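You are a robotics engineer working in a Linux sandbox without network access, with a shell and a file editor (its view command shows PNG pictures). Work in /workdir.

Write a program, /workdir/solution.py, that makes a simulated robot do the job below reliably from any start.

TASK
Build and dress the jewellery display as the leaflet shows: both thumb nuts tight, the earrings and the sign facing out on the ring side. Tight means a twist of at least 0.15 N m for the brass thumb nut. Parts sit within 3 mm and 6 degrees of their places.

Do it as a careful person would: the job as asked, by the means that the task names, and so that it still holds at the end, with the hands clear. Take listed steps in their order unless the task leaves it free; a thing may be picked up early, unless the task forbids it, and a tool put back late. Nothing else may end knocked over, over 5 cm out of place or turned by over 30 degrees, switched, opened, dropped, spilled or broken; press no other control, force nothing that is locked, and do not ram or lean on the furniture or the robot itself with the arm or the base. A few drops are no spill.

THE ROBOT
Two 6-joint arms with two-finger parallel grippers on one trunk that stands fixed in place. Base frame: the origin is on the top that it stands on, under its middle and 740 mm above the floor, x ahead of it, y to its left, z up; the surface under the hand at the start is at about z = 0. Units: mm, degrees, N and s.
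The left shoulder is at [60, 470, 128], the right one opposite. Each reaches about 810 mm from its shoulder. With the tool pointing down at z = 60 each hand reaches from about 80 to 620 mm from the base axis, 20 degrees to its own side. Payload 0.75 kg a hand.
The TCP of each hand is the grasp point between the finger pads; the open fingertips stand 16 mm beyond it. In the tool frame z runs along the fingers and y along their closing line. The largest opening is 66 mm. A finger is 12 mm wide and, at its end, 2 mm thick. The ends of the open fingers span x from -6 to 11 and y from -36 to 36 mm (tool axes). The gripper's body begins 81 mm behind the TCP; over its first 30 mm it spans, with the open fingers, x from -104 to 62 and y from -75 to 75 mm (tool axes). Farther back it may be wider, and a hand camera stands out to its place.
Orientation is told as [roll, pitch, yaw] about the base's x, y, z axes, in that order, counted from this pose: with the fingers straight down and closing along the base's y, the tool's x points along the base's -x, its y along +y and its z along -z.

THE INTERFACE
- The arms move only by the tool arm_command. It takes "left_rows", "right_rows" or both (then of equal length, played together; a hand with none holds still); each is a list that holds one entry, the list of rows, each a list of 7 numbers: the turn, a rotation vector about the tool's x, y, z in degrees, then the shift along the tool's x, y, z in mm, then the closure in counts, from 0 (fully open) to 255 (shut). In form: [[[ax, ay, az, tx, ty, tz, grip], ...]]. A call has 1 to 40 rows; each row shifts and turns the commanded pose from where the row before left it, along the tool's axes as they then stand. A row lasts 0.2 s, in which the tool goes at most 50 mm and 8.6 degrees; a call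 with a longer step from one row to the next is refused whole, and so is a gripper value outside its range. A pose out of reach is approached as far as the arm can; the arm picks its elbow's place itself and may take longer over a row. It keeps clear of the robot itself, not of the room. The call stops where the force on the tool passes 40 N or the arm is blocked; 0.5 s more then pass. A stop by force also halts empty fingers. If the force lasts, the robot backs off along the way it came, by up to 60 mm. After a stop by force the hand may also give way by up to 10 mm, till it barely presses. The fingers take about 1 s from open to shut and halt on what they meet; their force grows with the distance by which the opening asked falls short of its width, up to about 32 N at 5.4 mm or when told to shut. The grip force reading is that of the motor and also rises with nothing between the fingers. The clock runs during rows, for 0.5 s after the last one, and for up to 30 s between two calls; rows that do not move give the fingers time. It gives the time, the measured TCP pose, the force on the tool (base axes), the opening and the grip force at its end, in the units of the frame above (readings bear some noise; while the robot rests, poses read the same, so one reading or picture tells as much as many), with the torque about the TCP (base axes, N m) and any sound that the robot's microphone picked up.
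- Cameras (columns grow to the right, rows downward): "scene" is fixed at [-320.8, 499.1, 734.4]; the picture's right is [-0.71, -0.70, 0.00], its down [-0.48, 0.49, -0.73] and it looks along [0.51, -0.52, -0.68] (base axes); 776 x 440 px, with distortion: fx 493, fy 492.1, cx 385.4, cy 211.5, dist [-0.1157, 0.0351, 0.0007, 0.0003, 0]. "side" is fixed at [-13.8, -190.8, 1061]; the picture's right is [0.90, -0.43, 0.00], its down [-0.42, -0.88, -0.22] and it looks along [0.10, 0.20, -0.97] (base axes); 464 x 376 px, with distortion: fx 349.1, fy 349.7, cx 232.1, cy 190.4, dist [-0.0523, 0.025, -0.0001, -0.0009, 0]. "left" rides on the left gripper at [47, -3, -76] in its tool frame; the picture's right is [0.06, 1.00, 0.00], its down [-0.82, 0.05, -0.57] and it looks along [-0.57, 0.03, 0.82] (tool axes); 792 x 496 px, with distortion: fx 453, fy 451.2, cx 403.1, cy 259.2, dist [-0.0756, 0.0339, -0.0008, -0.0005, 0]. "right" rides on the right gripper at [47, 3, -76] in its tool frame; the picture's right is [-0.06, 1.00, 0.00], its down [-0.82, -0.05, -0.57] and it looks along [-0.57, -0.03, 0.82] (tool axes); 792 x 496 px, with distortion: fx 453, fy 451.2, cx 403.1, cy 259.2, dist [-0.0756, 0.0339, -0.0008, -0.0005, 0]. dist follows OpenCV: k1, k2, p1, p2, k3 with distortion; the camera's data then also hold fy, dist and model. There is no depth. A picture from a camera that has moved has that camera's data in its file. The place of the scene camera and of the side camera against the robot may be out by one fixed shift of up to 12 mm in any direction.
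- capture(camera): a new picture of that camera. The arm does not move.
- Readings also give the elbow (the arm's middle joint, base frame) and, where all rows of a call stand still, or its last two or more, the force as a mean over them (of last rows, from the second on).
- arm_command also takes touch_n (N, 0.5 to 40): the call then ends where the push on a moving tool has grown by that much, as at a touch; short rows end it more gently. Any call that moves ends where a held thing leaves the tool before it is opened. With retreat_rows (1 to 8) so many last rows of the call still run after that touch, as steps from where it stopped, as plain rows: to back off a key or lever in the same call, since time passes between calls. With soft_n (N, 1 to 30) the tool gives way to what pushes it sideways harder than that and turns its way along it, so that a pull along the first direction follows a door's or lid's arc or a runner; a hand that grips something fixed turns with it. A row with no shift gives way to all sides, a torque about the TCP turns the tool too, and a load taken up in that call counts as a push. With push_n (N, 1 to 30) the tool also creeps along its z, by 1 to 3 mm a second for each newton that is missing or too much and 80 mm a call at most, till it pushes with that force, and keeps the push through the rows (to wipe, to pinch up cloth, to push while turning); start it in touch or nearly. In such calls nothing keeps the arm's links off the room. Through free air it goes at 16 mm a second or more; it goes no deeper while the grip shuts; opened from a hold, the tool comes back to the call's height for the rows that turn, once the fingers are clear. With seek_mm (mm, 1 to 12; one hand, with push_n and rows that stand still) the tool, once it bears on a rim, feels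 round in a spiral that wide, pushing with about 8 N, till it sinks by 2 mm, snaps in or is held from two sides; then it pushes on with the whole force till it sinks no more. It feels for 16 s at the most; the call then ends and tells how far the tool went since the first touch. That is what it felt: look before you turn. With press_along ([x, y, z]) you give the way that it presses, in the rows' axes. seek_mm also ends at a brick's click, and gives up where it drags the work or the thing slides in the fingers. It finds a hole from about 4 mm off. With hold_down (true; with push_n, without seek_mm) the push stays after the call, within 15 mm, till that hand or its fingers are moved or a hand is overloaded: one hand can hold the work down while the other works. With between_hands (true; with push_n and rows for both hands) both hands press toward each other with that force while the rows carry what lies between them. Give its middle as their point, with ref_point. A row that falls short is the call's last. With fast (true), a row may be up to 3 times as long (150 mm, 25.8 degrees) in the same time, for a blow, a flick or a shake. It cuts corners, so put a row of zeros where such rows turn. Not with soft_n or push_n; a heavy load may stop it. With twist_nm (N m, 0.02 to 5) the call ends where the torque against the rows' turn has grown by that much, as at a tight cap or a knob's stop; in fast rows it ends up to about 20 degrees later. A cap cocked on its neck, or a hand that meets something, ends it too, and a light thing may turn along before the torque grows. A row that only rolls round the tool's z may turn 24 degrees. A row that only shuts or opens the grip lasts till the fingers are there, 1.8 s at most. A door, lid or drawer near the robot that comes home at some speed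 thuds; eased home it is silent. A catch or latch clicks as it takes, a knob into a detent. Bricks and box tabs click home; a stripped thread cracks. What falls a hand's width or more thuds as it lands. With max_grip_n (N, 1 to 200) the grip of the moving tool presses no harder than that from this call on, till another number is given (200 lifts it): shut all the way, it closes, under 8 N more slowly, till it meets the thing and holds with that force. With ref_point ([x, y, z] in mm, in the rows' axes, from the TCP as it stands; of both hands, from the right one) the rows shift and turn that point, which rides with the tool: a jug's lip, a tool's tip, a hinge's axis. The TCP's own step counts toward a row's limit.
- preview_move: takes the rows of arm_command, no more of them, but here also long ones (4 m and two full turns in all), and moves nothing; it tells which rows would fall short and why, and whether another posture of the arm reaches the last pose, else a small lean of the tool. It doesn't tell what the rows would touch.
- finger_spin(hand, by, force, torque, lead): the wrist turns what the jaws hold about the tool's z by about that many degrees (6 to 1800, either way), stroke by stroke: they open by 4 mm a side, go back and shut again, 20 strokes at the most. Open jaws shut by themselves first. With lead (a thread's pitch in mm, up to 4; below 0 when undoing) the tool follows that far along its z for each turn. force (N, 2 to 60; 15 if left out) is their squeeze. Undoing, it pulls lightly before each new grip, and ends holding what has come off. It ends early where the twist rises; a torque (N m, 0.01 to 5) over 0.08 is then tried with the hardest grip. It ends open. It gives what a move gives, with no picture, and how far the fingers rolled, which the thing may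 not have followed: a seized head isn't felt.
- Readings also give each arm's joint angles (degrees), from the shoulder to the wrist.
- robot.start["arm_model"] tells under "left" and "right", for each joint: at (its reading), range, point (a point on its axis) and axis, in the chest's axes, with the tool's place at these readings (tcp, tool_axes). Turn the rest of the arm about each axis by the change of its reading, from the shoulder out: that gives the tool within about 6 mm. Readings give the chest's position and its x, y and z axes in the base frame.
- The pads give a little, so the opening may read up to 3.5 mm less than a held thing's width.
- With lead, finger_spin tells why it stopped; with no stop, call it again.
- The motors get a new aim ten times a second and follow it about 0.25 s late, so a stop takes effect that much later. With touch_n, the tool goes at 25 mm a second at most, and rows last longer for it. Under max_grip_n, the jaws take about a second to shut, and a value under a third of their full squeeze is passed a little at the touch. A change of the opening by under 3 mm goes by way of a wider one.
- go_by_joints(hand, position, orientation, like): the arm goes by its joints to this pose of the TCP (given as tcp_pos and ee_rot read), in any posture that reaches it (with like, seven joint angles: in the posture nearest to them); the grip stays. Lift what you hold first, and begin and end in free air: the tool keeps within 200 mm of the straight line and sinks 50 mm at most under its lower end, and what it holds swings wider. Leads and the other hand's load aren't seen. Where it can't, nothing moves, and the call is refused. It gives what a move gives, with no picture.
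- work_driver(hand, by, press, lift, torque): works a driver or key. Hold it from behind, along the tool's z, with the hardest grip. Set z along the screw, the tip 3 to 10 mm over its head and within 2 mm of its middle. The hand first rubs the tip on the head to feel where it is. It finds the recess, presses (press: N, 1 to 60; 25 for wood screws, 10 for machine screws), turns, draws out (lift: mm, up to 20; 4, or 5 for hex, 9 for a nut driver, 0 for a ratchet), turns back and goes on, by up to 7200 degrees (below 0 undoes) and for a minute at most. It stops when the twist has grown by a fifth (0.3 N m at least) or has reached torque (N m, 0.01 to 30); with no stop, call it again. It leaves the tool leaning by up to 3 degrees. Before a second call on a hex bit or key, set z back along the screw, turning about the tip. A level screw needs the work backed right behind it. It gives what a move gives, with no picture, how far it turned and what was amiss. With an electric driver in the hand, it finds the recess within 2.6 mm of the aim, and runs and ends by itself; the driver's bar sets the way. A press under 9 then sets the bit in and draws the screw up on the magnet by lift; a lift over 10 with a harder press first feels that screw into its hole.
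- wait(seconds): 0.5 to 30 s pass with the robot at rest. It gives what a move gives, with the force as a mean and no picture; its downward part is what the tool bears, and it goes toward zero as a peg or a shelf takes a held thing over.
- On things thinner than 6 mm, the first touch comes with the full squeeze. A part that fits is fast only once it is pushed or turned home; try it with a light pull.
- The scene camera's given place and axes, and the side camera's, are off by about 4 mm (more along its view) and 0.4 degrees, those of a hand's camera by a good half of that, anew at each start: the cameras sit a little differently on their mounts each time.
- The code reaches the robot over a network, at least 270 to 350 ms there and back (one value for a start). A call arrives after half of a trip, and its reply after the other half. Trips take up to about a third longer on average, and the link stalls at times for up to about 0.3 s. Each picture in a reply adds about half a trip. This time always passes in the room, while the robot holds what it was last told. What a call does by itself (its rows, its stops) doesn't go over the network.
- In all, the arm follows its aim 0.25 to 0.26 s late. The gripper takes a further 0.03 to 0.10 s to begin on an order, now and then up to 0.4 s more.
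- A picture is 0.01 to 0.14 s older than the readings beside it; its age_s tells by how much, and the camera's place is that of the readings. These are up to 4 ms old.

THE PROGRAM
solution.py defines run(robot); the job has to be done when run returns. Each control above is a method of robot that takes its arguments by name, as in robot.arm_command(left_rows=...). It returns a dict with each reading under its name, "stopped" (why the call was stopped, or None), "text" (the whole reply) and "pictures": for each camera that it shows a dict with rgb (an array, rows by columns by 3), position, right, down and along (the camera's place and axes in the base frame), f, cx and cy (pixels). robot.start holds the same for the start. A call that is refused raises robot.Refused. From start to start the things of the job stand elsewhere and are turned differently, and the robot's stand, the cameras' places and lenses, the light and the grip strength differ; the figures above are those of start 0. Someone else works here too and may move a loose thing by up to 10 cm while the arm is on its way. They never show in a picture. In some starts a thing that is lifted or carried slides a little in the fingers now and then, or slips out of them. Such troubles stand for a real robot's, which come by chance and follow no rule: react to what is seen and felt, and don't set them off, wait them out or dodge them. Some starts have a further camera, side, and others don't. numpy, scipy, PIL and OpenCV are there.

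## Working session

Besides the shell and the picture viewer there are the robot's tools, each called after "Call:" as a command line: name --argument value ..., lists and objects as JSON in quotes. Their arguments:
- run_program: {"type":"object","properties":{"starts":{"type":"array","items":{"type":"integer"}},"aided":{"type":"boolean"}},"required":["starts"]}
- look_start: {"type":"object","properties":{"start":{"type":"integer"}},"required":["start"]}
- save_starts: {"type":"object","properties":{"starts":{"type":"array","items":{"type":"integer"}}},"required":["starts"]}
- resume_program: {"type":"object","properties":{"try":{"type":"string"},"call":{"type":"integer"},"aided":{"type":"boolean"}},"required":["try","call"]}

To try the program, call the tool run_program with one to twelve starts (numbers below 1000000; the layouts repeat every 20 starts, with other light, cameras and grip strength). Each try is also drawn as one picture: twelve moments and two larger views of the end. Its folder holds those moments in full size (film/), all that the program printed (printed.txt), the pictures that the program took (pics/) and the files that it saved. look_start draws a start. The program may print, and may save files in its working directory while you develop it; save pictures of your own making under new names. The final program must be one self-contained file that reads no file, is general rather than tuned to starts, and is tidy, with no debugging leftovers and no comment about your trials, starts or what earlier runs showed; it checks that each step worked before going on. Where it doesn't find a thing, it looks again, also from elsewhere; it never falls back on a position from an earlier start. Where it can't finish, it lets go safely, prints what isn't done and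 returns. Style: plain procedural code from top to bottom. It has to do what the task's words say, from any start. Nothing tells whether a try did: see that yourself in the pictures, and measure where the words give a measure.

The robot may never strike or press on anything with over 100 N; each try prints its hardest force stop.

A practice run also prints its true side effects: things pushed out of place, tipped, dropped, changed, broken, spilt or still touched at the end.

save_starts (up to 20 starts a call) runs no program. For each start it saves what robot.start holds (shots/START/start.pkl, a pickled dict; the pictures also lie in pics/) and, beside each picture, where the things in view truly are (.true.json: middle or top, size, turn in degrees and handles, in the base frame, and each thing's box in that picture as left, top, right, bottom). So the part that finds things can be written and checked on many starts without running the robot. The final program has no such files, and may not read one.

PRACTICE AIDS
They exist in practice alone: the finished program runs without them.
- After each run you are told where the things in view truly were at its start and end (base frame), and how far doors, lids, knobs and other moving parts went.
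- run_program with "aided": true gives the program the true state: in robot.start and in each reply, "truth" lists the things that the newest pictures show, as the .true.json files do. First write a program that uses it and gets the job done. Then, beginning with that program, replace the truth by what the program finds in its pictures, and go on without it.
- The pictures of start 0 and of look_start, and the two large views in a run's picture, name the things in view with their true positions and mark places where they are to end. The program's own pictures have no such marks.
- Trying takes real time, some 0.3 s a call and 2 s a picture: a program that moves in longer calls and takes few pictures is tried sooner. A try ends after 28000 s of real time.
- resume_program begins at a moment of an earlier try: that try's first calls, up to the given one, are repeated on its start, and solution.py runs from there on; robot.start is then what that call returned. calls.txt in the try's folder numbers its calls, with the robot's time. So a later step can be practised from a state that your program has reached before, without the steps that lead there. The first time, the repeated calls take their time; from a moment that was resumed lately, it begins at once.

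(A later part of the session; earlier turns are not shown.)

View /workdir/runs/050_start3044/film.png

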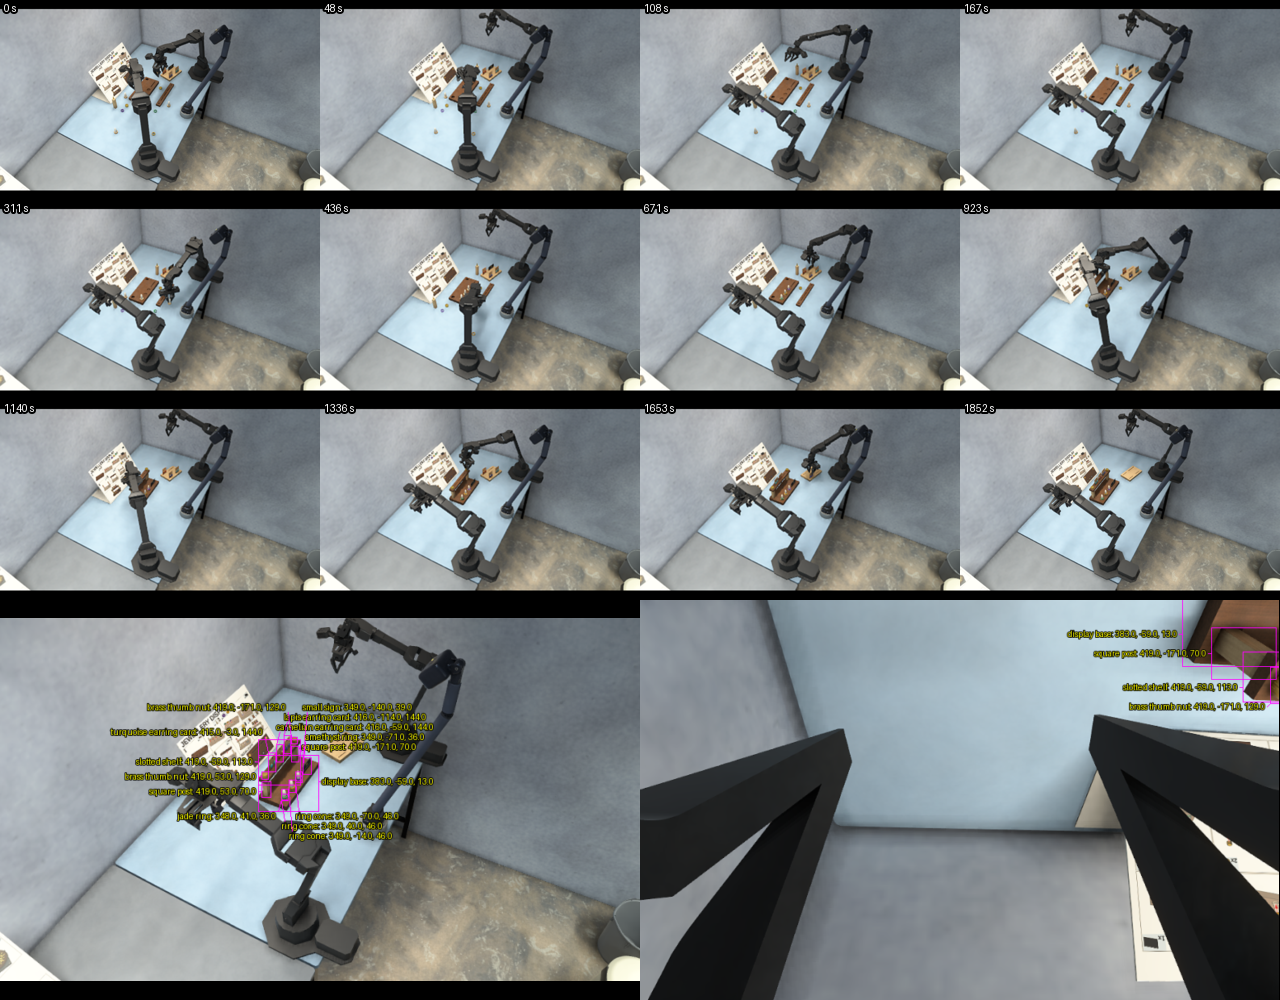

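```bash
cd /workdir; cat > dev/chk.py <<'PY'
import numpy as np,sys
# base(x,y,yaw) post post shelf(x,y,yaw) cone cone cone jade amber amethyst turq carn lapis sign nut nut
def check(txt):
  for line in txt.strip().splitlines():
    name,*g=line.split('|');g=[np.array(x.split(),float) for x in g]
    b=g[0];P=np.array([x[:2] for x in g[1:]])
    want=dict(post=[(-112,36),(112,36)],shelf=[(0,36)],cone=[(-100,-34),(-45,-34),(10,-34)],jade=[(-100,-34)],amber=[(-45,-34)],ame=[(10,-34)],
      turq=[(-56,34)],carn=[(0,34)],lapis=[(56,34)],sign=[(82,-34)],nut=[(-112,36),(112,36)])
    names='post post shelf cone cone cone jade amber ame turq carn lapis sign nut nut'.split()
    best=None
    for d in np.linspace(-.5,.5,21):
        a=np.radians(b[2]+d);R=np.array([[np.cos(a),np.sin(a)],[-np.sin(a),np.cos(a)]])
        Q=(P-b[:2])@R.T
        e=np.array([np.linalg.norm(q-np.array(want[n]),axis=1).min() for q,n in zip(Q,names)])
        s=(e[[0,1,3,4,5]]**2).sum()
        if best is None or s<best[0]: best=s,e
    e=best[1];print(name,'worst %.1f (%s)'%(e.max(),names[e.argmax()]),' '.join('%.1f'%x for x in e))
if __name__=='__main__': check(sys.stdin.read())
PY
python dev/chk.py <<'E'
3036|338 -15 -93|380 96|369 -128|375 -16|304 -23|307 32|309 87|311 86|308 31|304 -23|374 41|371 -16|368 -72|301 -94|380 96|369 -128
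3037|436 -38 -85|461 77|482 -146|472 -34|393 58|398 4|403 -50|394 58|399 3|403 -49|463 22|468 -35|473 -90|410 -122|461 77|482 -146
3038|424 4 -99|476 110|442 -112|459 -1|397 54|406 108|389 -1|407 108|398 54|390 -1|464 56|456 0|448 -55|378 -71|476 110|442 -112
3039|351 22 88|319 136|312 -88|315 23|386 31|384 -24|382 -79|382 -80|384 -25|386 30|316 -33|319 24|320 80|389 103|312 -88|319 136
3040|296 0 -91|334 111|330 -113|333 0|263 45|264 100|262 -10|265 100|264 45|263 -10|330 56|330 0|328 -56|261 -81|334 111|330 -113
3041|403 14 -91|441 126|438 -99|440 14|371 114|370 60|370 4|371 114|371 59|370 3|437 69|437 14|436 -42|369 -67|441 126|438 -99
3042|287 5 -98|339 111|307 -111|323 0|268 108|253 0|260 54|269 108|260 54|254 0|328 57|320 1|312 -55|242 -71|339 111|307 -111
3043|338 -49 -107|405 47|339 -167|373 -60|319 3|303 -49|335 56|336 55|319 2|303 -50|387 -5|369 -60|353 -113|282 -117|405 46|339 -167
3044|383 -59 -90|419 53|419 -171|419 -59|349 -70|349 40|349 -14|348 41|348 -15|349 -71|415 -3|416 -59|416 -114|349 -140|419 53|419 -171
3045|377 27 -99|430 133|396 -89|413 22|342 23|350 76|359 131|360 131|350 76|342 23|419 78|410 23|401 -32|332 -48|430 133|396 -89
3046|412 9 -91|450 120|445 -104|448 8|378 -1|379 54|380 109|379 109|379 53|379 -1|446 65|445 8|444 -47|376 -73|450 120|445 -104
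3054|292 49 -93|333 158|322 -65|328 47|258 40|263 150|260 95|264 150|260 94|259 40|328 103|325 48|322 -8|253 -32|333 158|322 -65
E
grep -n "def tighten" -B32 -A60 solution.py; head -c 1500 runs/050_start3044/calls.txt; ls runs/050_start3044/pics | tail -8
```

```text
3036 worst 2.1 (jade) 1.0 0.9 1.3 0.5 0.8 0.4 2.1 1.8 0.5 1.9 1.2 1.3 1.6 1.0 0.9
3037 worst 2.1 (lapis) 0.5 0.3 0.7 0.4 0.3 1.1 1.2 1.2 2.1 2.0 1.9 2.1 0.8 0.5 0.3
3038 worst 2.7 (turq) 0.9 0.7 0.7 0.4 0.5 0.3 1.5 0.9 1.2 2.7 2.0 1.9 0.9 0.9 0.7
3039 worst 2.2 (carn) 1.0 1.0 0.2 0.7 0.5 0.3 1.0 1.0 1.1 0.8 2.2 1.5 1.4 1.0 1.0
3040 worst 1.4 (jade) 0.4 0.4 1.2 0.6 0.6 0.6 1.4 1.3 1.3 1.1 0.6 1.2 0.6 0.4 0.4
3041 worst 1.9 (ame) 0.6 0.8 1.1 0.7 0.6 1.3 0.7 1.4 1.9 1.0 0.5 0.5 1.3 0.6 0.8
3042 worst 2.1 (ame) 0.5 0.3 0.4 0.9 1.1 0.5 1.6 0.5 2.1 1.6 1.1 0.7 0.5 0.5 0.3
3043 worst 2.0 (amber) 0.6 0.5 0.7 1.0 0.6 0.6 1.9 2.0 1.5 0.5 1.8 1.1 0.7 1.5 0.5
3044 worst 1.9 (ame) 0.2 0.2 0.1 0.9 1.0 0.1 0.8 1.3 1.9 1.9 1.0 1.4 1.1 0.2 0.2
3045 worst 1.9 (lapis) 0.9 0.4 0.6 0.8 0.7 0.5 1.5 0.7 0.8 0.8 1.3 1.9 1.4 0.9 0.4
3046 worst 1.7 (amber) 0.4 0.8 0.3 0.7 0.7 0.7 1.2 1.7 1.4 1.3 1.0 1.1 0.8 0.4 0.8
3054 worst 1.6 (amber) 1.2 0.6 0.2 0.8 0.5 0.7 1.2 1.6 1.6 0.7 1.2 1.4 1.3 1.2 0.6
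1772-
1773-
1774-def lift_off(hand, height):
1775-    set_fingers(hand, closure_for(NUT_OPENING))
1776-    glide(hand, within_reach(hand, hand.pose @ shift(z=-height)), 40)
1777-
1778-
1779-def grip_anew(hand, nut, off_axis):
1780-    """Open the fingers, turn the wrist back, centre the fingers on the nut and shut them."""
1781-    if hand.width < HOLDS["nut"].width - 3:
1782-        lift_off(hand, standoff(nut))
1783-        come_down_on(hand, nut)
1784-    elif hand.closure == 255:
1785-        lift_off(hand, 12)
1786-        roll(hand, -STROKE / 2 - hand.target[5], 23)
1787-    goal = within_reach(hand, sight_grip(hand, nut, nut_grip(hand, nut, off_axis)))
1788-    glide(hand, goal, 20)
1789-    if np.abs(carry(inv(goal) @ hand.pose, PADS) - PADS).max() > 1.8:
1790-        settle(hand, goal, PADS, 1.3)
1791-    set_fingers(hand, 255)
1792-    relax(hand, 0)
1793-
1794-
1795-def draw_tight(hand, friction):
1796-    """Turn the nut on in small steps; give the most twist that it took, beyond that of its free run."""
1797-    twists, most = [0, 0], 0
1798-    while most < TWIST_AIM and len(twists) < 30 and hand.width > HOLDS["nut"].width - 3:
1799-        twists.append(roll(hand, 3, 2) - friction)
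1800-        most = max(most, np.mean(twists[-3:]))
1801-    return most
1802-
1803-
1804:def tighten(nut, free_run):
1805-    """Run the nut down its stud with strokes of the wrist, noting the twist of each in the list; then draw it tight."""
1806-    hand = nearest_hand(nut)
1807-    stand_back(other_hand(hand))
1808-    come_down_on(hand, nut)
1809-    while len(free_run) < STROKES:
1810-        grip_anew(hand, nut, 1.5)
1811-        free_run.append(roll(hand, STROKE, 12))
1812-        nut.on.pose = nut.on.pose @ shift(z=-STROKE / 360 * PITCH)
1813-    most = 0
1814-    for _ in range(6):
1815-        grip_anew(hand, nut, 2.8)
1816-        most = max(most, draw_tight(hand, np.median(free_run)))
1817-        if most > TIGHT + 0.02:
1818-            break
1819-    lift_off(hand, standoff(nut))
1820-    if most < TIGHT:
1821-        raise Trouble("a nut doesn't come tight")
1822-
1823-
1824-# ---------------------------------------------------------------------------
1825-# The job
1826-# ---------------------------------------------------------------------------
1827-
1828-def clear_hands():
1829-    """Put back what is held, open the fingers and draw both hands away."""
1830-    for hand in JOB.hands:
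1831-        if hand.held:
1832-            put_back(hand)
1833-        elif hand.closure > closure_for(10):
1834-            set_fingers(hand, closure_for(hand.width + 24))
1835-    for hand in sorted(JOB.hands, key=lambda one: -one.pose[2, 3]):
1836-        stand_back(hand)
1837-        set_fingers(hand, 0)
1838-
1839-
1840-def persist(step, *arguments):
1841-    """Do a step; when it goes wrong, clear the hands, see where everything is now and try it in another posture."""
1842-    for hand in JOB.hands:
1843-        hand.mishaps = []
1844-    for attempt in range(6):
1845-        try:
1846-            if attempt:
1847-                clear_hands()
1848-                for hand in JOB.hands:
1849-                    take_charge(hand)
1850-                if JOB.base in JOB.things:
1851-                    take_stock()
1852-            return step(*arguments)
1853-        except (Trouble, ValueError, JOB.robot.Refused) as trouble:     # a search with no result gives a ValueError
1854-            JOB.troubles += 1
1855-            if attempt == 5 or JOB.troubles > 12:
1856-                raise Trouble(str(trouble)) from trouble
1857-            print("Trying again:", trouble)
1858-            for hand in JOB.hands:
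1859-                hand.mishaps.append(hand.joints)
1860-
1861-
1862-def occupant(seat):
1863-    return next((thing for thing in JOB.things if thing.on is seat), None)
1864-
1 1.0 s go_by_joints
2 2.2 s go_by_joints
3 6.1 s arm_command
4 8.4 s arm_command
5 8.8 s capture
6 17.8 s arm_command
7 18.2 s capture
8 22.5 s arm_command
9 22.9 s capture
10 31.1 s arm_command
11 31.4 s capture
12 34.7 s arm_command
13 35.0 s capture
14 43.2 s arm_command
15 43.6 s capture
16 48.0 s arm_command
17 48.3 s capture
18 54.5 s arm_command
19 54.9 s capture
20 59.6 s arm_command
21 62.5 s arm_command
22 62.9 s capture
23 71.7 s arm_command
24 72.1 s capture
25 76.4 s arm_command
26 76.8 s capture
27 86.4 s arm_command
28 86.8 s capture
29 90.6 s arm_command
30 91.2 s capture
31 96.5 s arm_command
32 96.9 s capture
33 102.8 s arm_command
34 107.9 s arm_command
35 108.3 s capture
36 112.5 s arm_command
37 113.0 s capture
38 118.1 s arm_command
39 118.5 s capture
40 122.2 s arm_command
41 122.5 s capture
42 125.9 s arm_command
43 126.2 s capture
44 131.4 s arm_command
45 131.7 s capture
46 135.0 s arm_command
47 135.4 s capture
48 138.1 s arm_command
49 138.4 s capture
50 141.3 s arm_command
51 141.7 s capture
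52 145.2 s arm_command
53 145.6 s capture
54 149.8 s arm_command
55 150.2 s capture
56 155.5 s arm_command
57 155.9 s capture
58 160.2 s arm_command
59 160.6 s capture
60 167.2 s arm_command
61 169.9 s arm_command
62 170.2 s capture
63 173.5 s arm_command
64 173.8 s capture
65 176.9 s arm_command
66 177.3 s capture
67 181.8 s arm_command
68 182.2 s capture
69 187.1 s arm_command
70 187.6 s capture
71 190.4 s arm_command
72 190.8 s capture
73 193.5 s arm_comma878_right.json
878_right.png
882_right.json
882_right.png
892_left.json
892_left.png
893_right.json
893_right.png
```

```bash
cd /workdir; python - <<'PY'
import glob,re,os
from PIL import Image,ImageDraw
runs=sorted(glob.glob('runs/050_*'))
W,H=528,331
im=Image.new('RGB',(W*3,H*4))
for k,r in enumerate(runs):
    fs=sorted(glob.glob(r+'/pics/*_left.png'),key=lambda f:int(os.path.basename(f).split('_')[0]))
    p=Image.open(fs[-1]).resize((W,H),Image.LANCZOS);ImageDraw.Draw(p).text((4,4),r[-4:],fill=(255,0,0))
    im.paste(p,(k%3*W,k//3*H))
im.save('v/end050.png')
PY
cmp solution.py runs/050_start3044/solution.py && echo same; awk 'length>120' solution.py | wc -l; grep -n "#" solution.py | grep -v -- "# ---" | cut -c1-150
```

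```text
same
0
23:# Poses
91:# Shapes: each is a set of convex solids, with its origin under its middle
94:# Colours as they differ from the table's: the ranges of hue, of saturation and of log brightness.
174:POST_BODY, NUT_START = 95.0, 117.0             # heights on a post: its shoulder, and a nut as it starts
175:RINGS = ["jade", "amber", "amethyst"]           # from left to right, as the leaflet shows them
177:RACK_SLOTS = [(37, 35), (37, -35), (-48, 35), (-48, -35)]       # the first is the sign's
211:# Pictures, and fitting shapes to them
454:# The arms: kinematics, clearance and moves
459:WRIST_REACH, MOTOR_REACH = 595.0, 598.0                     # from the shoulder: truly, and as the motors tell it
462:JOINT_SAG = np.array([0, 2.3, 1.8, 2.4, 1.6, 0])            # under the arm's weight, for each metre of lever
463:JOINT_SWING = np.array([0.9, -2.4, -1.8, 1.05, 0.9, 1.2])   # from where each joint comes to an exact place
464:JOINT_PLAY = np.array([0.26, -0.68, -0.33, 0.13, 0.03, 0.26])       # how far short of its aim friction then stops it
465:JOINT_RATES = np.array([25, 25, 30, 40, 40, 40])            # about how far each joint gets in a second
467:PINCH = shift(3.3, 0, 13)                                   # the spot between the pads that holds a part
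468:ROW_GRAIN = np.repeat([10, 100], 3)                         # the robot rounds a row to so many steps a unit
470:BEARING = 11.0                                              # N; over this push from below, the hand is in touch
471:SIDE_ROOM = 578.0                                           # the arms stay this near the middle line
473:JOB = Record()                                              # what is known of the robot and the things; see set_up
644:    return np.minimum(gaps.min(1), overhead - 90)       # over its shoulder, the wrist can't be steered
812:# Looking, and calibrating the arms
997:            slant = norm(sight[:, :2], axis=1) / sight[:, 2]       # from straight above, glare hides the colours
1026:    JOB.base = make_thing("base", "base", shift(360))       # the search for it begins straight ahead
1029:    JOB.slots = {}                                          # for each kind of card, the slots that it fits
1034:# Finding the parts
1037:# How unsure the twist is of a thing on the table, of a card in its slot, of a hand, and of what it holds.
1047:LEANS = shift(z=5) @ turn(X, np.array([0.0, -5.5, 5.5])) @ shift(z=-5)          # of a card in its slot
1050:ON_ITS_CAP = shift(z=16.9) @ turn(Y, 180)                                       # of a nut
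1234:        if thing.shape.radius > 80:             # shifted lengthways, a long thing would still half match its old place
1238:        enough = ENOUGH_CREDIT / 2 if thing.kind == "nut" else ENOUGH_CREDIT        # brass mirrors the table
1266:# Choosing grips
1408:# Picking parts up and setting them in
1411:SLIDES = np.array([shift(x, 0, z) @ turn(Y, angle)          # of a part between the pads
1516:        if part is holder.held and part.kind in JOB.slots:      # its holder sees it edge-on, so this hand mustn't
1656:    travel_to(hand, tool_over(way, seat.depth + (40 if part.kind == "post" else 22)))     # a post can slide far
1721:# Tightening a nut
1725:STROKES, STROKE = 7, 305.0              # these bring a nut down to just short of the shelf
1726:TIGHT, TWIST_AIM = 0.15, 0.195          # N m
1743:    course = [0.7, 0.3] / norm(ways, axis=1) @ ways         # partly lengthways, so that the base turns little
1825:# The job
1853:        except (Trouble, ValueError, JOB.robot.Refused) as trouble:     # a search with no result gives a ValueError
1972:    posts = install(frame[:2])              # anew, should the pull have unseated one
```

View /workdir/v/end050.png

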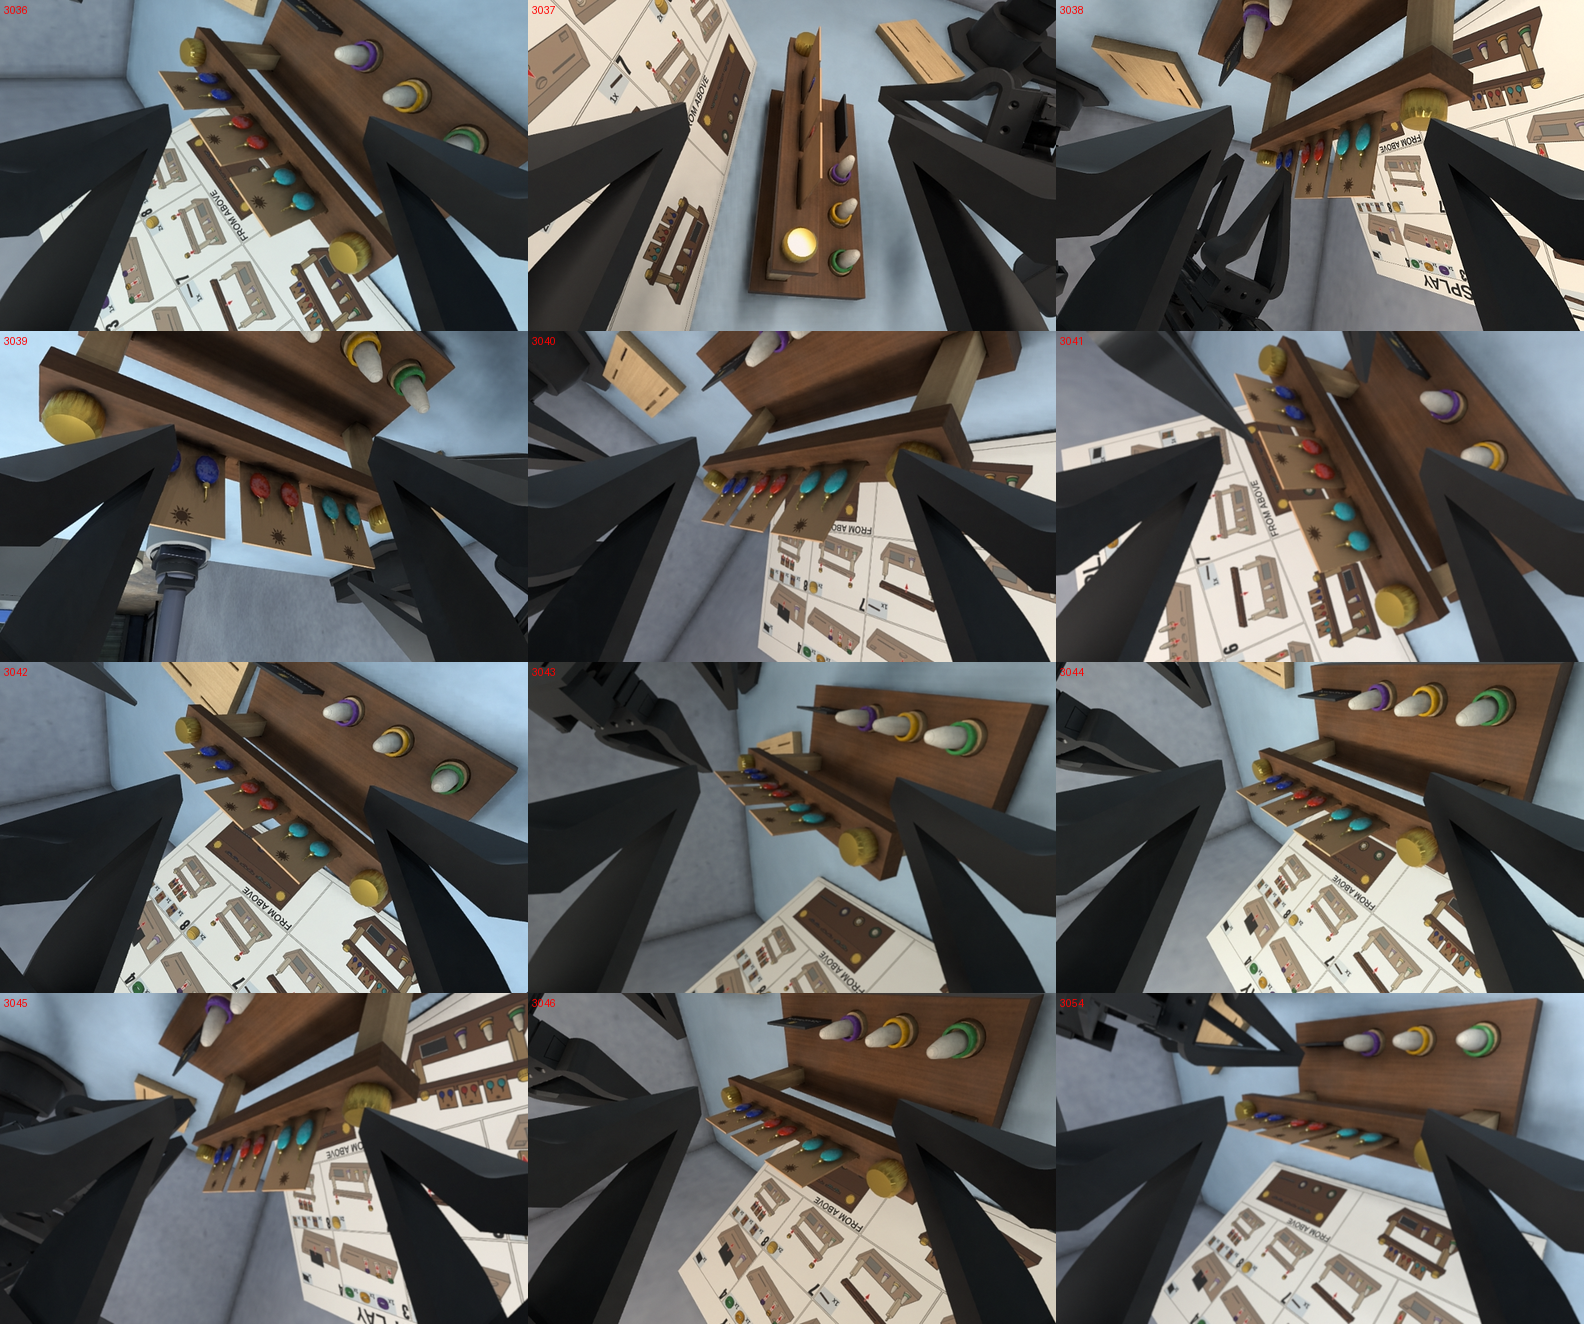

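Call:
run_program --starts '[3047,3048,3049,3050,3051,3052,3053,3055]'

```text
start 3047: the program ran to its end; ended at 1695 s after 799 calls; force stops 0; side effects: none; picture: runs/051_start3047/film.png
truly, at the start (base frame, mm): display base middle [392.0, 23.0, 13.0], turned -95.0 degrees; square post middle [392.0, 261.0, 60.0], turned -84.0 degrees; square post middle [449.0, -217.0, 60.0], turned -70.0 degrees; slotted shelf middle [186.0, 69.0, 8.0], turned -104.0 degrees; ring cone middle [279.0, 452.0, 27.0], turned -156.0 degrees; jade ring middle [333.0, 232.0, 5.0], turned 0.0 degrees; ring cone middle [288.0, 190.0, 27.0], turned -92.0 degrees; amber ring middle [61.0, 185.0, 5.0], turned 53.0 degrees; ring cone middle [227.0, 273.0, 27.0], turned -96.0 degrees; amethyst ring middle [136.0, 259.0, 5.0], turned 42.0 degrees; turquoise earring card middle [257.0, -333.0, 41.0], turned -88.0 degrees; carnelian earring card middle [323.0, -246.0, 41.0], turned -88.0 degrees; lapis earring card middle [253.0, -249.0, 41.0], turned -88.0 degrees; small sign middle [326.0, -331.0, 31.0], turned -88.0 degrees; brass thumb nut middle [400.0, 198.0, 8.0], turned -121.0 degrees; brass thumb nut middle [387.0, -268.0, 8.0], turned 74.0 degrees
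truly, at the end (base frame, mm): display base middle [389.0, 21.0, 13.0], turned -96.0 degrees; square post middle [436.0, 129.0, 70.0], turned -8.0 degrees; square post middle [414.0, -94.0, 70.0], turned -8.0 degrees; slotted shelf middle [425.0, 18.0, 113.0], turned 84.0 degrees; ring cone middle [355.0, 14.0, 46.0], turned -112.0 degrees; jade ring middle [366.0, 124.0, 36.0], turned 23.0 degrees; ring cone middle [366.0, 124.0, 46.0], turned -174.0 degrees; amber ring middle [360.0, 70.0, 36.0], turned 32.0 degrees; ring cone middle [360.0, 70.0, 46.0], turned -7.0 degrees; amethyst ring middle [355.0, 15.0, 36.0], turned -162.0 degrees; turquoise earring card middle [428.0, 74.0, 144.0], turned -96.0 degrees; carnelian earring card middle [422.0, 18.0, 144.0], turned -96.0 degrees; lapis earring card middle [416.0, -37.0, 144.0], turned -96.0 degrees; small sign middle [347.0, -57.0, 39.0], turned -96.0 degrees; brass thumb nut middle [436.0, 129.0, 129.0], turned 43.0 degrees; brass thumb nut middle [414.0, -94.0, 129.0], turned -62.0 degrees
The display is built and dressed.

start 3048: the program ran to its end; ended at 1889 s after 865 calls; force stops 0; side effects: none; picture: runs/051_start3048/film.png
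truly, at the start (base frame, mm): display base middle [354.0, -11.0, 13.0], turned -86.0 degrees; square post middle [448.0, 220.0, 60.0], turned -100.0 degrees; square post middle [436.0, -194.0, 60.0], turned -59.0 degrees; slotted shelf middle [239.0, -24.0, 8.0], turned 90.0 degrees; ring cone middle [151.0, 192.0, 27.0], turned 39.0 degrees; jade ring middle [178.0, -10.0, 5.0], turned 9.0 degrees; ring cone middle [313.0, 238.0, 27.0], turned -35.0 degrees; amber ring middle [513.0, 310.0, 5.0], turned -65.0 degrees; ring cone middle [427.0, 168.0, 27.0], turned 28.0 degrees; amethyst ring middle [221.0, 279.0, 5.0], turned 168.0 degrees; turquoise earring card middle [271.0, -329.0, 41.0], turned -61.0 degrees; carnelian earring card middle [291.0, -221.0, 41.0], turned -61.0 degrees; lapis earring card middle [230.0, -255.0, 41.0], turned -61.0 degrees; small sign middle [332.0, -295.0, 31.0], turned -61.0 degrees; brass thumb nut middle [134.0, 57.0, 8.0], turned 88.0 degrees; brass thumb nut middle [459.0, 51.0, 8.0], turned -139.0 degrees
truly, at the end (base frame, mm): display base middle [351.0, -13.0, 13.0], turned -88.0 degrees; square post middle [382.0, 100.0, 70.0], turned -180.0 degrees; square post middle [391.0, -124.0, 70.0], turned -90.0 degrees; slotted shelf middle [387.0, -12.0, 113.0], turned 92.0 degrees; ring cone middle [315.0, 30.0, 46.0], turned 148.0 degrees; jade ring middle [313.0, 84.0, 36.0], turned -93.0 degrees; ring cone middle [313.0, 85.0, 46.0], turned 78.0 degrees; amber ring middle [315.0, 29.0, 36.0], turned 100.0 degrees; ring cone middle [317.0, -25.0, 46.0], turned -150.0 degrees; amethyst ring middle [318.0, -25.0, 36.0], turned -75.0 degrees; turquoise earring card middle [381.0, 44.0, 144.0], turned -88.0 degrees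; carnelian earring card middle [383.0, -12.0, 144.0], turned -88.0 degrees; lapis earring card middle [386.0, -67.0, 144.0], turned -88.0 degrees; small sign middle [320.0, -96.0, 39.0], turned -88.0 degrees; brass thumb nut middle [382.0, 100.0, 129.0], turned -3.0 degrees; brass thumb nut middle [391.0, -124.0, 129.0], turned -16.0 degrees
Trying again: the amethyst isn't where it was expected
The display is built and dressed.

start 3049: the program ran to its end; ended at 1914 s after 908 calls; force stops 0; side effects: none; picture: runs/051_start3049/film.png
truly, at the start (base frame, mm): display base middle [415.0, -33.0, 13.0], turned -91.0 degrees; square post middle [479.0, 171.0, 60.0], turned -63.0 degrees; square post middle [363.0, -260.0, 60.0], turned -71.0 degrees; slotted shelf middle [164.0, -235.0, 8.0], turned -175.0 degrees; ring cone middle [251.0, -44.0, 27.0], turned 61.0 degrees; jade ring middle [256.0, -141.0, 5.0], turned 136.0 degrees; ring cone middle [111.0, 244.0, 27.0], turned -157.0 degrees; amber ring middle [323.0, 193.0, 5.0], turned 68.0 degrees; ring cone middle [314.0, 256.0, 27.0], turned 52.0 degrees; amethyst ring middle [357.0, 376.0, 5.0], turned -143.0 degrees; turquoise earring card middle [343.0, -434.0, 41.0], turned -88.0 degrees; carnelian earring card middle [411.0, -347.0, 41.0], turned -88.0 degrees; lapis earring card middle [341.0, -349.0, 41.0], turned -88.0 degrees; small sign middle [413.0, -431.0, 31.0], turned -88.0 degrees; brass thumb nut middle [294.0, 78.0, 8.0], turned -105.0 degrees; brass thumb nut middle [510.0, 54.0, 8.0], turned -79.0 degrees
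truly, at the end (base frame, mm): display base middle [415.0, -36.0, 13.0], turned -92.0 degrees; square post middle [455.0, 75.0, 70.0], turned -94.0 degrees; square post middle [447.0, -149.0, 70.0], turned 176.0 degrees; slotted shelf middle [451.0, -37.0, 113.0], turned 88.0 degrees; ring cone middle [383.0, 10.0, 46.0], turned 25.0 degrees; ring cone middle [381.0, -44.0, 46.0], turned -49.0 degrees; amber ring middle [383.0, 9.0, 36.0], turned 135.0 degrees; ring cone middle [385.0, 66.0, 46.0], turned -102.0 degrees; amethyst ring middle [382.0, -45.0, 36.0], turned -110.0 degrees; turquoise earring card middle [449.0, 20.0, 144.0], turned -92.0 degrees; carnelian earring card middle [447.0, -36.0, 144.0], turned -92.0 degrees; lapis earring card middle [446.0, -93.0, 144.0], turned -92.0 degrees; small sign middle [379.0, -116.0, 39.0], turned -92.0 degrees; brass thumb nut middle [447.0, -149.0, 129.0], turned -98.0 degrees; brass thumb nut middle [455.0, 75.0, 129.0], turned -175.0 degrees; card stock block middle [374.0, -395.0, 9.0], turned -88.0 degrees
Trying again: the amethyst isn't where it was expected
The display is built and dressed.

start 3050: the program ran to its end; ended at 2091 s after 999 calls; force stops 0; side effects: none; picture: runs/051_start3050/film.png
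truly, at the start (base frame, mm): display base middle [439.0, -47.0, 13.0], turned -93.0 degrees; square post middle [447.0, 184.0, 60.0], turned -77.0 degrees; square post middle [363.0, -223.0, 60.0], turned -54.0 degrees; slotted shelf middle [160.0, -140.0, 8.0], turned -109.0 degrees; ring cone middle [210.0, 195.0, 27.0], turned -133.0 degrees; jade ring middle [261.0, 163.0, 5.0], turned -54.0 degrees; ring cone middle [341.0, 256.0, 27.0], turned 3.0 degrees; amber ring middle [395.0, 203.0, 5.0], turned 31.0 degrees; ring cone middle [334.0, 106.0, 27.0], turned -107.0 degrees; amethyst ring middle [218.0, 84.0, 5.0], turned -179.0 degrees; turquoise earring card middle [319.0, -455.0, 41.0], turned -76.0 degrees; carnelian earring card middle [366.0, -355.0, 41.0], turned -76.0 degrees; lapis earring card middle [298.0, -373.0, 41.0], turned -76.0 degrees; small sign middle [387.0, -438.0, 31.0], turned -76.0 degrees; brass thumb nut middle [438.0, 331.0, 8.0], turned 153.0 degrees; brass thumb nut middle [300.0, -248.0, 8.0], turned -87.0 degrees
truly, at the end (base frame, mm): display base middle [424.0, -29.0, 13.0], turned -92.0 degrees; square post middle [463.0, 82.0, 70.0], turned -94.0 degrees; square post middle [457.0, -142.0, 70.0], turned -94.0 degrees; slotted shelf middle [460.0, -30.0, 113.0], turned 88.0 degrees; ring cone middle [390.0, -38.0, 46.0], turned -48.0 degrees; jade ring middle [394.0, 72.0, 36.0], turned 157.0 degrees; ring cone middle [393.0, 71.0, 46.0], turned -174.0 degrees; amber ring middle [392.0, 16.0, 36.0], turned -86.0 degrees; ring cone middle [391.0, 16.0, 46.0], turned 151.0 degrees; amethyst ring middle [391.0, -39.0, 36.0], turned -180.0 degrees; turquoise earring card middle [458.0, 26.0, 144.0], turned -92.0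 degrees; carnelian earring card middle [457.0, -29.0, 144.0], turned -92.0 degrees; lapis earring card middle [455.0, -86.0, 144.0], turned -92.0 degrees; small sign middle [388.0, -111.0, 39.0], turned -92.0 degrees; brass thumb nut middle [463.0, 82.0, 129.0], turned 14.0 degrees; brass thumb nut middle [457.0, -142.0, 129.0], turned 114.0 degrees
The display is built and dressed.

start 3051: the program ran to its end; ended at 1766 s after 796 calls; force stops 0; side effects: none; picture: runs/051_start3051/film.png
truly, at the start (base frame, mm): display base middle [406.0, -1.0, 13.0], turned 107.0 degrees; square post middle [427.0, 181.0, 60.0], turned -73.0 degrees; square post middle [429.0, -197.0, 60.0], turned -129.0 degrees; slotted shelf middle [222.0, -44.0, 8.0], turned 103.0 degrees; ring cone middle [332.0, 376.0, 27.0], turned 29.0 degrees; jade ring middle [307.0, 455.0, 5.0], turned -138.0 degrees; ring cone middle [209.0, 124.0, 27.0], turned -140.0 degrees; amber ring middle [262.0, 132.0, 5.0], turned 12.0 degrees; ring cone middle [141.0, 107.0, 27.0], turned -73.0 degrees; amethyst ring middle [480.0, 201.0, 5.0], turned -146.0 degrees; turquoise earring card middle [194.0, -346.0, 41.0], turned -86.0 degrees; carnelian earring card middle [258.0, -256.0, 41.0], turned -86.0 degrees; lapis earring card middle [188.0, -261.0, 41.0], turned -86.0 degrees; small sign middle [263.0, -341.0, 31.0], turned -86.0 degrees; brass thumb nut middle [376.0, 297.0, 8.0], turned 101.0 degrees; brass thumb nut middle [360.0, -269.0, 8.0], turned -60.0 degrees
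truly, at the end (base frame, mm): display base middle [403.0, 2.0, 13.0], turned 106.0 degrees; square post middle [338.0, 100.0, 70.0], turned -76.0 degrees; square post middle [399.0, -116.0, 70.0], turned -166.0 degrees; slotted shelf middle [368.0, -8.0, 113.0], turned -74.0 degrees; ring cone middle [448.0, -33.0, 46.0], turned 91.0 degrees; jade ring middle [464.0, -85.0, 36.0], turned -161.0 degrees; ring cone middle [433.0, 20.0, 46.0], turned -84.0 degrees; amber ring middle [449.0, -33.0, 36.0], turned -93.0 degrees; ring cone middle [463.0, -85.0, 46.0], turned -86.0 degrees; amethyst ring middle [434.0, 20.0, 36.0], turned -82.0 degrees; turquoise earring card middle [386.0, -61.0, 144.0], turned 106.0 degrees; carnelian earring card middle [371.0, -8.0, 144.0], turned 106.0 degrees; lapis earring card middle [356.0, 47.0, 144.0], turned 106.0 degrees; small sign middle [414.0, 90.0, 39.0], turned 106.0 degrees; brass thumb nut middle [338.0, 100.0, 129.0], turned -72.0 degrees; brass thumb nut middle [399.0, -116.0, 129.0], turned 176.0 degrees
The display is built and dressed.

start 3052: the program ran to its end; ended at 1704 s after 819 calls; force stops 0; side effects: none; picture: runs/051_start3052/film.png
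truly, at the start (base frame, mm): display base middle [389.0, -27.0, 13.0], turned -90.0 degrees; square post middle [483.0, 130.0, 60.0], turned -69.0 degrees; square post middle [452.0, -232.0, 60.0], turned -77.0 degrees; slotted shelf middle [170.0, 23.0, 8.0], turned 114.0 degrees; ring cone middle [488.0, 25.0, 27.0], turned 11.0 degrees; jade ring middle [242.0, 217.0, 5.0], turned -43.0 degrees; ring cone middle [445.0, 243.0, 27.0], turned -155.0 degrees; amber ring middle [379.0, 244.0, 5.0], turned 14.0 degrees; ring cone middle [326.0, 200.0, 27.0], turned 85.0 degrees; amethyst ring middle [188.0, 291.0, 5.0], turned 140.0 degrees; turquoise earring card middle [404.0, -423.0, 41.0], turned -100.0 degrees; carnelian earring card middle [487.0, -351.0, 41.0], turned -100.0 degrees; lapis earring card middle [418.0, -339.0, 41.0], turned -100.0 degrees; small sign middle [472.0, -435.0, 31.0], turned -100.0 degrees; brass thumb nut middle [437.0, 192.0, 8.0], turned -140.0 degrees; brass thumb nut middle [232.0, -196.0, 8.0], turned -61.0 degrees
truly, at the end (base frame, mm): display base middle [388.0, -29.0, 13.0], turned -91.0 degrees; square post middle [425.0, 82.0, 70.0], turned -93.0 degrees; square post middle [422.0, -142.0, 70.0], turned -93.0 degrees; slotted shelf middle [424.0, -29.0, 113.0], turned 89.0 degrees; ring cone middle [354.0, -39.0, 46.0], turned -81.0 degrees; jade ring middle [356.0, 71.0, 36.0], turned 81.0 degrees; ring cone middle [355.0, 71.0, 46.0], turned -170.0 degrees; amber ring middle [355.0, 15.0, 36.0], turned 75.0 degrees; ring cone middle [354.0, 16.0, 46.0], turned -67.0 degrees; amethyst ring middle [354.0, -40.0, 36.0], turned -126.0 degrees; turquoise earring card middle [421.0, 27.0, 144.0], turned -91.0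 degrees; carnelian earring card middle [420.0, -29.0, 144.0], turned -91.0 degrees; lapis earring card middle [419.0, -85.0, 144.0], turned -91.0 degrees; small sign middle [353.0, -110.0, 39.0], turned -91.0 degrees; brass thumb nut middle [425.0, 82.0, 129.0], turned -154.0 degrees; brass thumb nut middle [422.0, -142.0, 129.0], turned 133.0 degrees
The display is built and dressed.

start 3053: the program ran to its end; ended at 1859 s after 841 calls; force stops 0; side effects: none; picture: runs/051_start3053/film.png
truly, at the start (base frame, mm): display base middle [394.0, -61.0, 13.0], turned -86.0 degrees; square post middle [422.0, 180.0, 60.0], turned -100.0 degrees; square post middle [477.0, -269.0, 60.0], turned -92.0 degrees; slotted shelf middle [160.0, -29.0, 8.0], turned 126.0 degrees; ring cone middle [496.0, 139.0, 27.0], turned -83.0 degrees; jade ring middle [149.0, 265.0, 5.0], turned 7.0 degrees; ring cone middle [380.0, 133.0, 27.0], turned -36.0 degrees; amber ring middle [279.0, 197.0, 5.0], turned -13.0 degrees; ring cone middle [326.0, 114.0, 27.0], turned 80.0 degrees; amethyst ring middle [386.0, 282.0, 5.0], turned 93.0 degrees; turquoise earring card middle [354.0, -349.0, 41.0], turned -95.0 degrees; carnelian earring card middle [432.0, -271.0, 41.0], turned -95.0 degrees; lapis earring card middle [362.0, -265.0, 41.0], turned -95.0 degrees; small sign middle [423.0, -356.0, 31.0], turned -95.0 degrees; brass thumb nut middle [314.0, 317.0, 8.0], turned -38.0 degrees; brass thumb nut middle [162.0, -320.0, 8.0], turned 25.0 degrees
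truly, at the end (base frame, mm): display base middle [394.0, -63.0, 13.0], turned -86.0 degrees; square post middle [422.0, 51.0, 70.0], turned -88.0 degrees; square post middle [437.0, -172.0, 70.0], turned -88.0 degrees; slotted shelf middle [430.0, -60.0, 113.0], turned 94.0 degrees; ring cone middle [353.0, 34.0, 46.0], turned 66.0 degrees; jade ring middle [352.0, 33.0, 36.0], turned 160.0 degrees; ring cone middle [361.0, -76.0, 46.0], turned -153.0 degrees; amber ring middle [358.0, -21.0, 36.0], turned 88.0 degrees; ring cone middle [357.0, -21.0, 46.0], turned 129.0 degrees; amethyst ring middle [362.0, -76.0, 36.0], turned 143.0 degrees; turquoise earring card middle [423.0, -4.0, 144.0], turned -86.0 degrees; carnelian earring card middle [426.0, -60.0, 144.0], turned -86.0 degrees; lapis earring card middle [430.0, -116.0, 144.0], turned -86.0 degrees; small sign middle [366.0, -148.0, 39.0], turned -86.0 degrees; brass thumb nut middle [422.0, 51.0, 129.0], turned 66.0 degrees; brass thumb nut middle [437.0, -172.0, 129.0], turned 94.0 degrees
Trying again: the nut isn't where it was expected
The display is built and dressed.

start 3055: the program ran to its end; ended at 1923 s after 908 calls; force stops 0; side effects: none; picture: runs/051_start3055/film.png
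truly, at the start (base frame, mm): display base middle [405.0, -25.0, 13.0], turned -91.0 degrees; square post middle [404.0, 139.0, 60.0], turned -99.0 degrees; square post middle [361.0, -250.0, 60.0], turned -117.0 degrees; slotted shelf middle [301.0, 25.0, 8.0], turned 88.0 degrees; ring cone middle [371.0, 224.0, 27.0], turned -173.0 degrees; jade ring middle [482.0, 169.0, 5.0], turned -73.0 degrees; ring cone middle [262.0, 301.0, 27.0], turned 103.0 degrees; amber ring middle [181.0, 125.0, 5.0], turned 114.0 degrees; ring cone middle [238.0, 246.0, 27.0], turned -98.0 degrees; amethyst ring middle [499.0, -107.0, 5.0], turned -84.0 degrees; turquoise earring card middle [175.0, -282.0, 41.0], turned -105.0 degrees; carnelian earring card middle [265.0, -217.0, 41.0], turned -105.0 degrees; lapis earring card middle [197.0, -199.0, 41.0], turned -105.0 degrees; small sign middle [243.0, -299.0, 31.0], turned -105.0 degrees; brass thumb nut middle [305.0, 215.0, 8.0], turned 53.0 degrees; brass thumb nut middle [207.0, -109.0, 8.0], turned -30.0 degrees
truly, at the end (base frame, mm): display base middle [399.0, -28.0, 13.0], turned -94.0 degrees; square post middle [444.0, 81.0, 70.0], turned -6.0 degrees; square post middle [426.0, -142.0, 70.0], turned -96.0 degrees; slotted shelf middle [436.0, -30.0, 113.0], turned 86.0 degrees; ring cone middle [373.0, 74.0, 46.0], turned -26.0 degrees; jade ring middle [374.0, 75.0, 36.0], turned 123.0 degrees; ring cone middle [365.0, -35.0, 46.0], turned 174.0 degrees; amber ring middle [370.0, 19.0, 36.0], turned -22.0 degrees; ring cone middle [369.0, 19.0, 46.0], turned 96.0 degrees; amethyst ring middle [366.0, -35.0, 36.0], turned -12.0 degrees; turquoise earring card middle [436.0, 26.0, 144.0], turned -94.0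 degrees; carnelian earring card middle [432.0, -30.0, 144.0], turned -94.0 degrees; lapis earring card middle [428.0, -85.0, 144.0], turned -94.0 degrees; small sign middle [359.0, -107.0, 39.0], turned -94.0 degrees; brass thumb nut middle [444.0, 81.0, 129.0], turned -175.0 degrees; brass thumb nut middle [426.0, -142.0, 129.0], turned 115.0 degrees
The display is built and dressed.
```

```bash
cd /workdir; python dev/chk.py <<'E'
3047|389 21 -96|436 129|414 -94|425 18|355 14|366 124|360 70|366 124|360 70|355 15|428 74|422 18|416 -37|347 -57|436 129|414 -94
3048|351 -13 -88|382 100|391 -124|387 -12|315 30|313 85|317 -25|313 84|315 29|318 -25|381 44|383 -12|386 -67|320 -96|382 100|391 -124
3049(jade not listed; its cone stands in)|415 -36 -92|455 75|447 -149|451 -37|383 10|381 -44|385 66|385 66|383 9|382 -45|449 20|447 -36|446 -93|379 -116|447 -149|455 75
3050|424 -29 -92|463 82|457 -142|460 -30|390 -38|393 71|391 16|394 72|392 16|391 -39|458 26|457 -29|455 -86|388 -111|463 82|457 -142
3051|403 2 106|338 100|399 -116|368 -8|448 -33|433 20|463 -85|464 -85|449 -33|434 20|386 -61|371 -8|356 47|414 90|338 100|399 -116
3052|388 -29 -91|425 82|422 -142|424 -29|354 -39|355 71|354 16|356 71|355 15|354 -40|421 27|420 -29|419 -85|353 -110|425 82|422 -142
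3053|394 -63 -86|422 51|437 -172|430 -60|353 34|361 -76|357 -21|352 33|358 -21|362 -76|423 -4|426 -60|430 -116|366 -148|422 51|437 -172
3055|399 -28 -94|444 81|426 -142|436 -30|373 74|365 -35|369 19|374 75|370 19|366 -35|436 26|432 -30|428 -85|359 -107|444 81|426 -142
E
python - <<'PY'
import glob,re,os
from PIL import Image,ImageDraw
runs=sorted(glob.glob('runs/051_*'))
W,H=528,331
im=Image.new('RGB',(W*3,H*3))
num=lambda f:int(os.path.basename(f).split('_')[0])
items=[(r,'left') for r in runs]+[('runs/051_start3049','right')]
for k,(r,c) in enumerate(items):
    fs=sorted(glob.glob(r+'/pics/*_%s.png'%c),key=num)
    p=Image.open(fs[-1]).resize((W,H),Image.LANCZOS);ImageDraw.Draw(p).text((4,4),r[-4:]+c,fill=(255,0,0))
    im.paste(p,(k%3*W,k//3*H))
im.save('v/end051.png')
PY
cat runs/051_start3049/pics/$(ls runs/051_start3049/pics | grep left.json | tail -1) | head -c 700
```

```text
3047 worst 1.6 (lapis) 0.3 0.5 0.7 1.0 0.7 0.8 0.7 0.8 1.0 0.9 0.9 1.6 0.2 0.3 0.5
3048 worst 2.0 (carn) 0.5 0.8 0.5 0.6 0.5 0.8 1.5 1.6 0.8 1.7 2.0 1.4 0.5 0.5 0.8
3049(jade not listed; its cone stands in) worst 2.5 (turq) 0.5 0.4 0.4 0.4 0.8 0.8 0.8 1.3 1.4 2.5 2.4 0.9 1.2 0.4 0.5
3050 worst 1.5 (ame) 0.1 0.1 0.1 0.3 0.9 0.9 1.4 1.2 1.5 1.5 1.3 1.5 0.9 0.1 0.1
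3051 worst 1.4 (amber) 0.1 0.6 0.4 0.9 0.8 0.2 1.2 1.4 1.3 0.6 1.1 0.9 0.5 0.1 0.6
3052 worst 2.4 (lapis) 0.6 0.9 0.4 0.4 0.4 0.6 0.9 1.5 1.4 1.7 2.0 2.4 0.6 0.6 0.9
3053 worst 2.0 (carn) 0.3 0.8 0.5 0.4 0.7 0.5 1.8 1.2 1.4 1.3 2.0 1.9 0.9 0.3 0.8
3055 worst 1.7 (ame) 0.4 0.5 1.4 0.4 0.7 0.6 1.2 1.5 1.7 1.5 1.1 1.6 0.3 0.4 0.5
{"position": [355.6, 175.9, 242.1], "right": [0.4864, 0.6243, -0.6113], "down": [0.7245, 0.103, 0.6815], "along": [0.4885, -0.7743, -0.4022], "f": 453.0, "cx": 403.1, "cy": 259.2, "fy": 451.2, "dist": [-0.0756, 0.0339, -0.0008, -0.0005, 0], "model": "radial", "age_s": 0.03}
```

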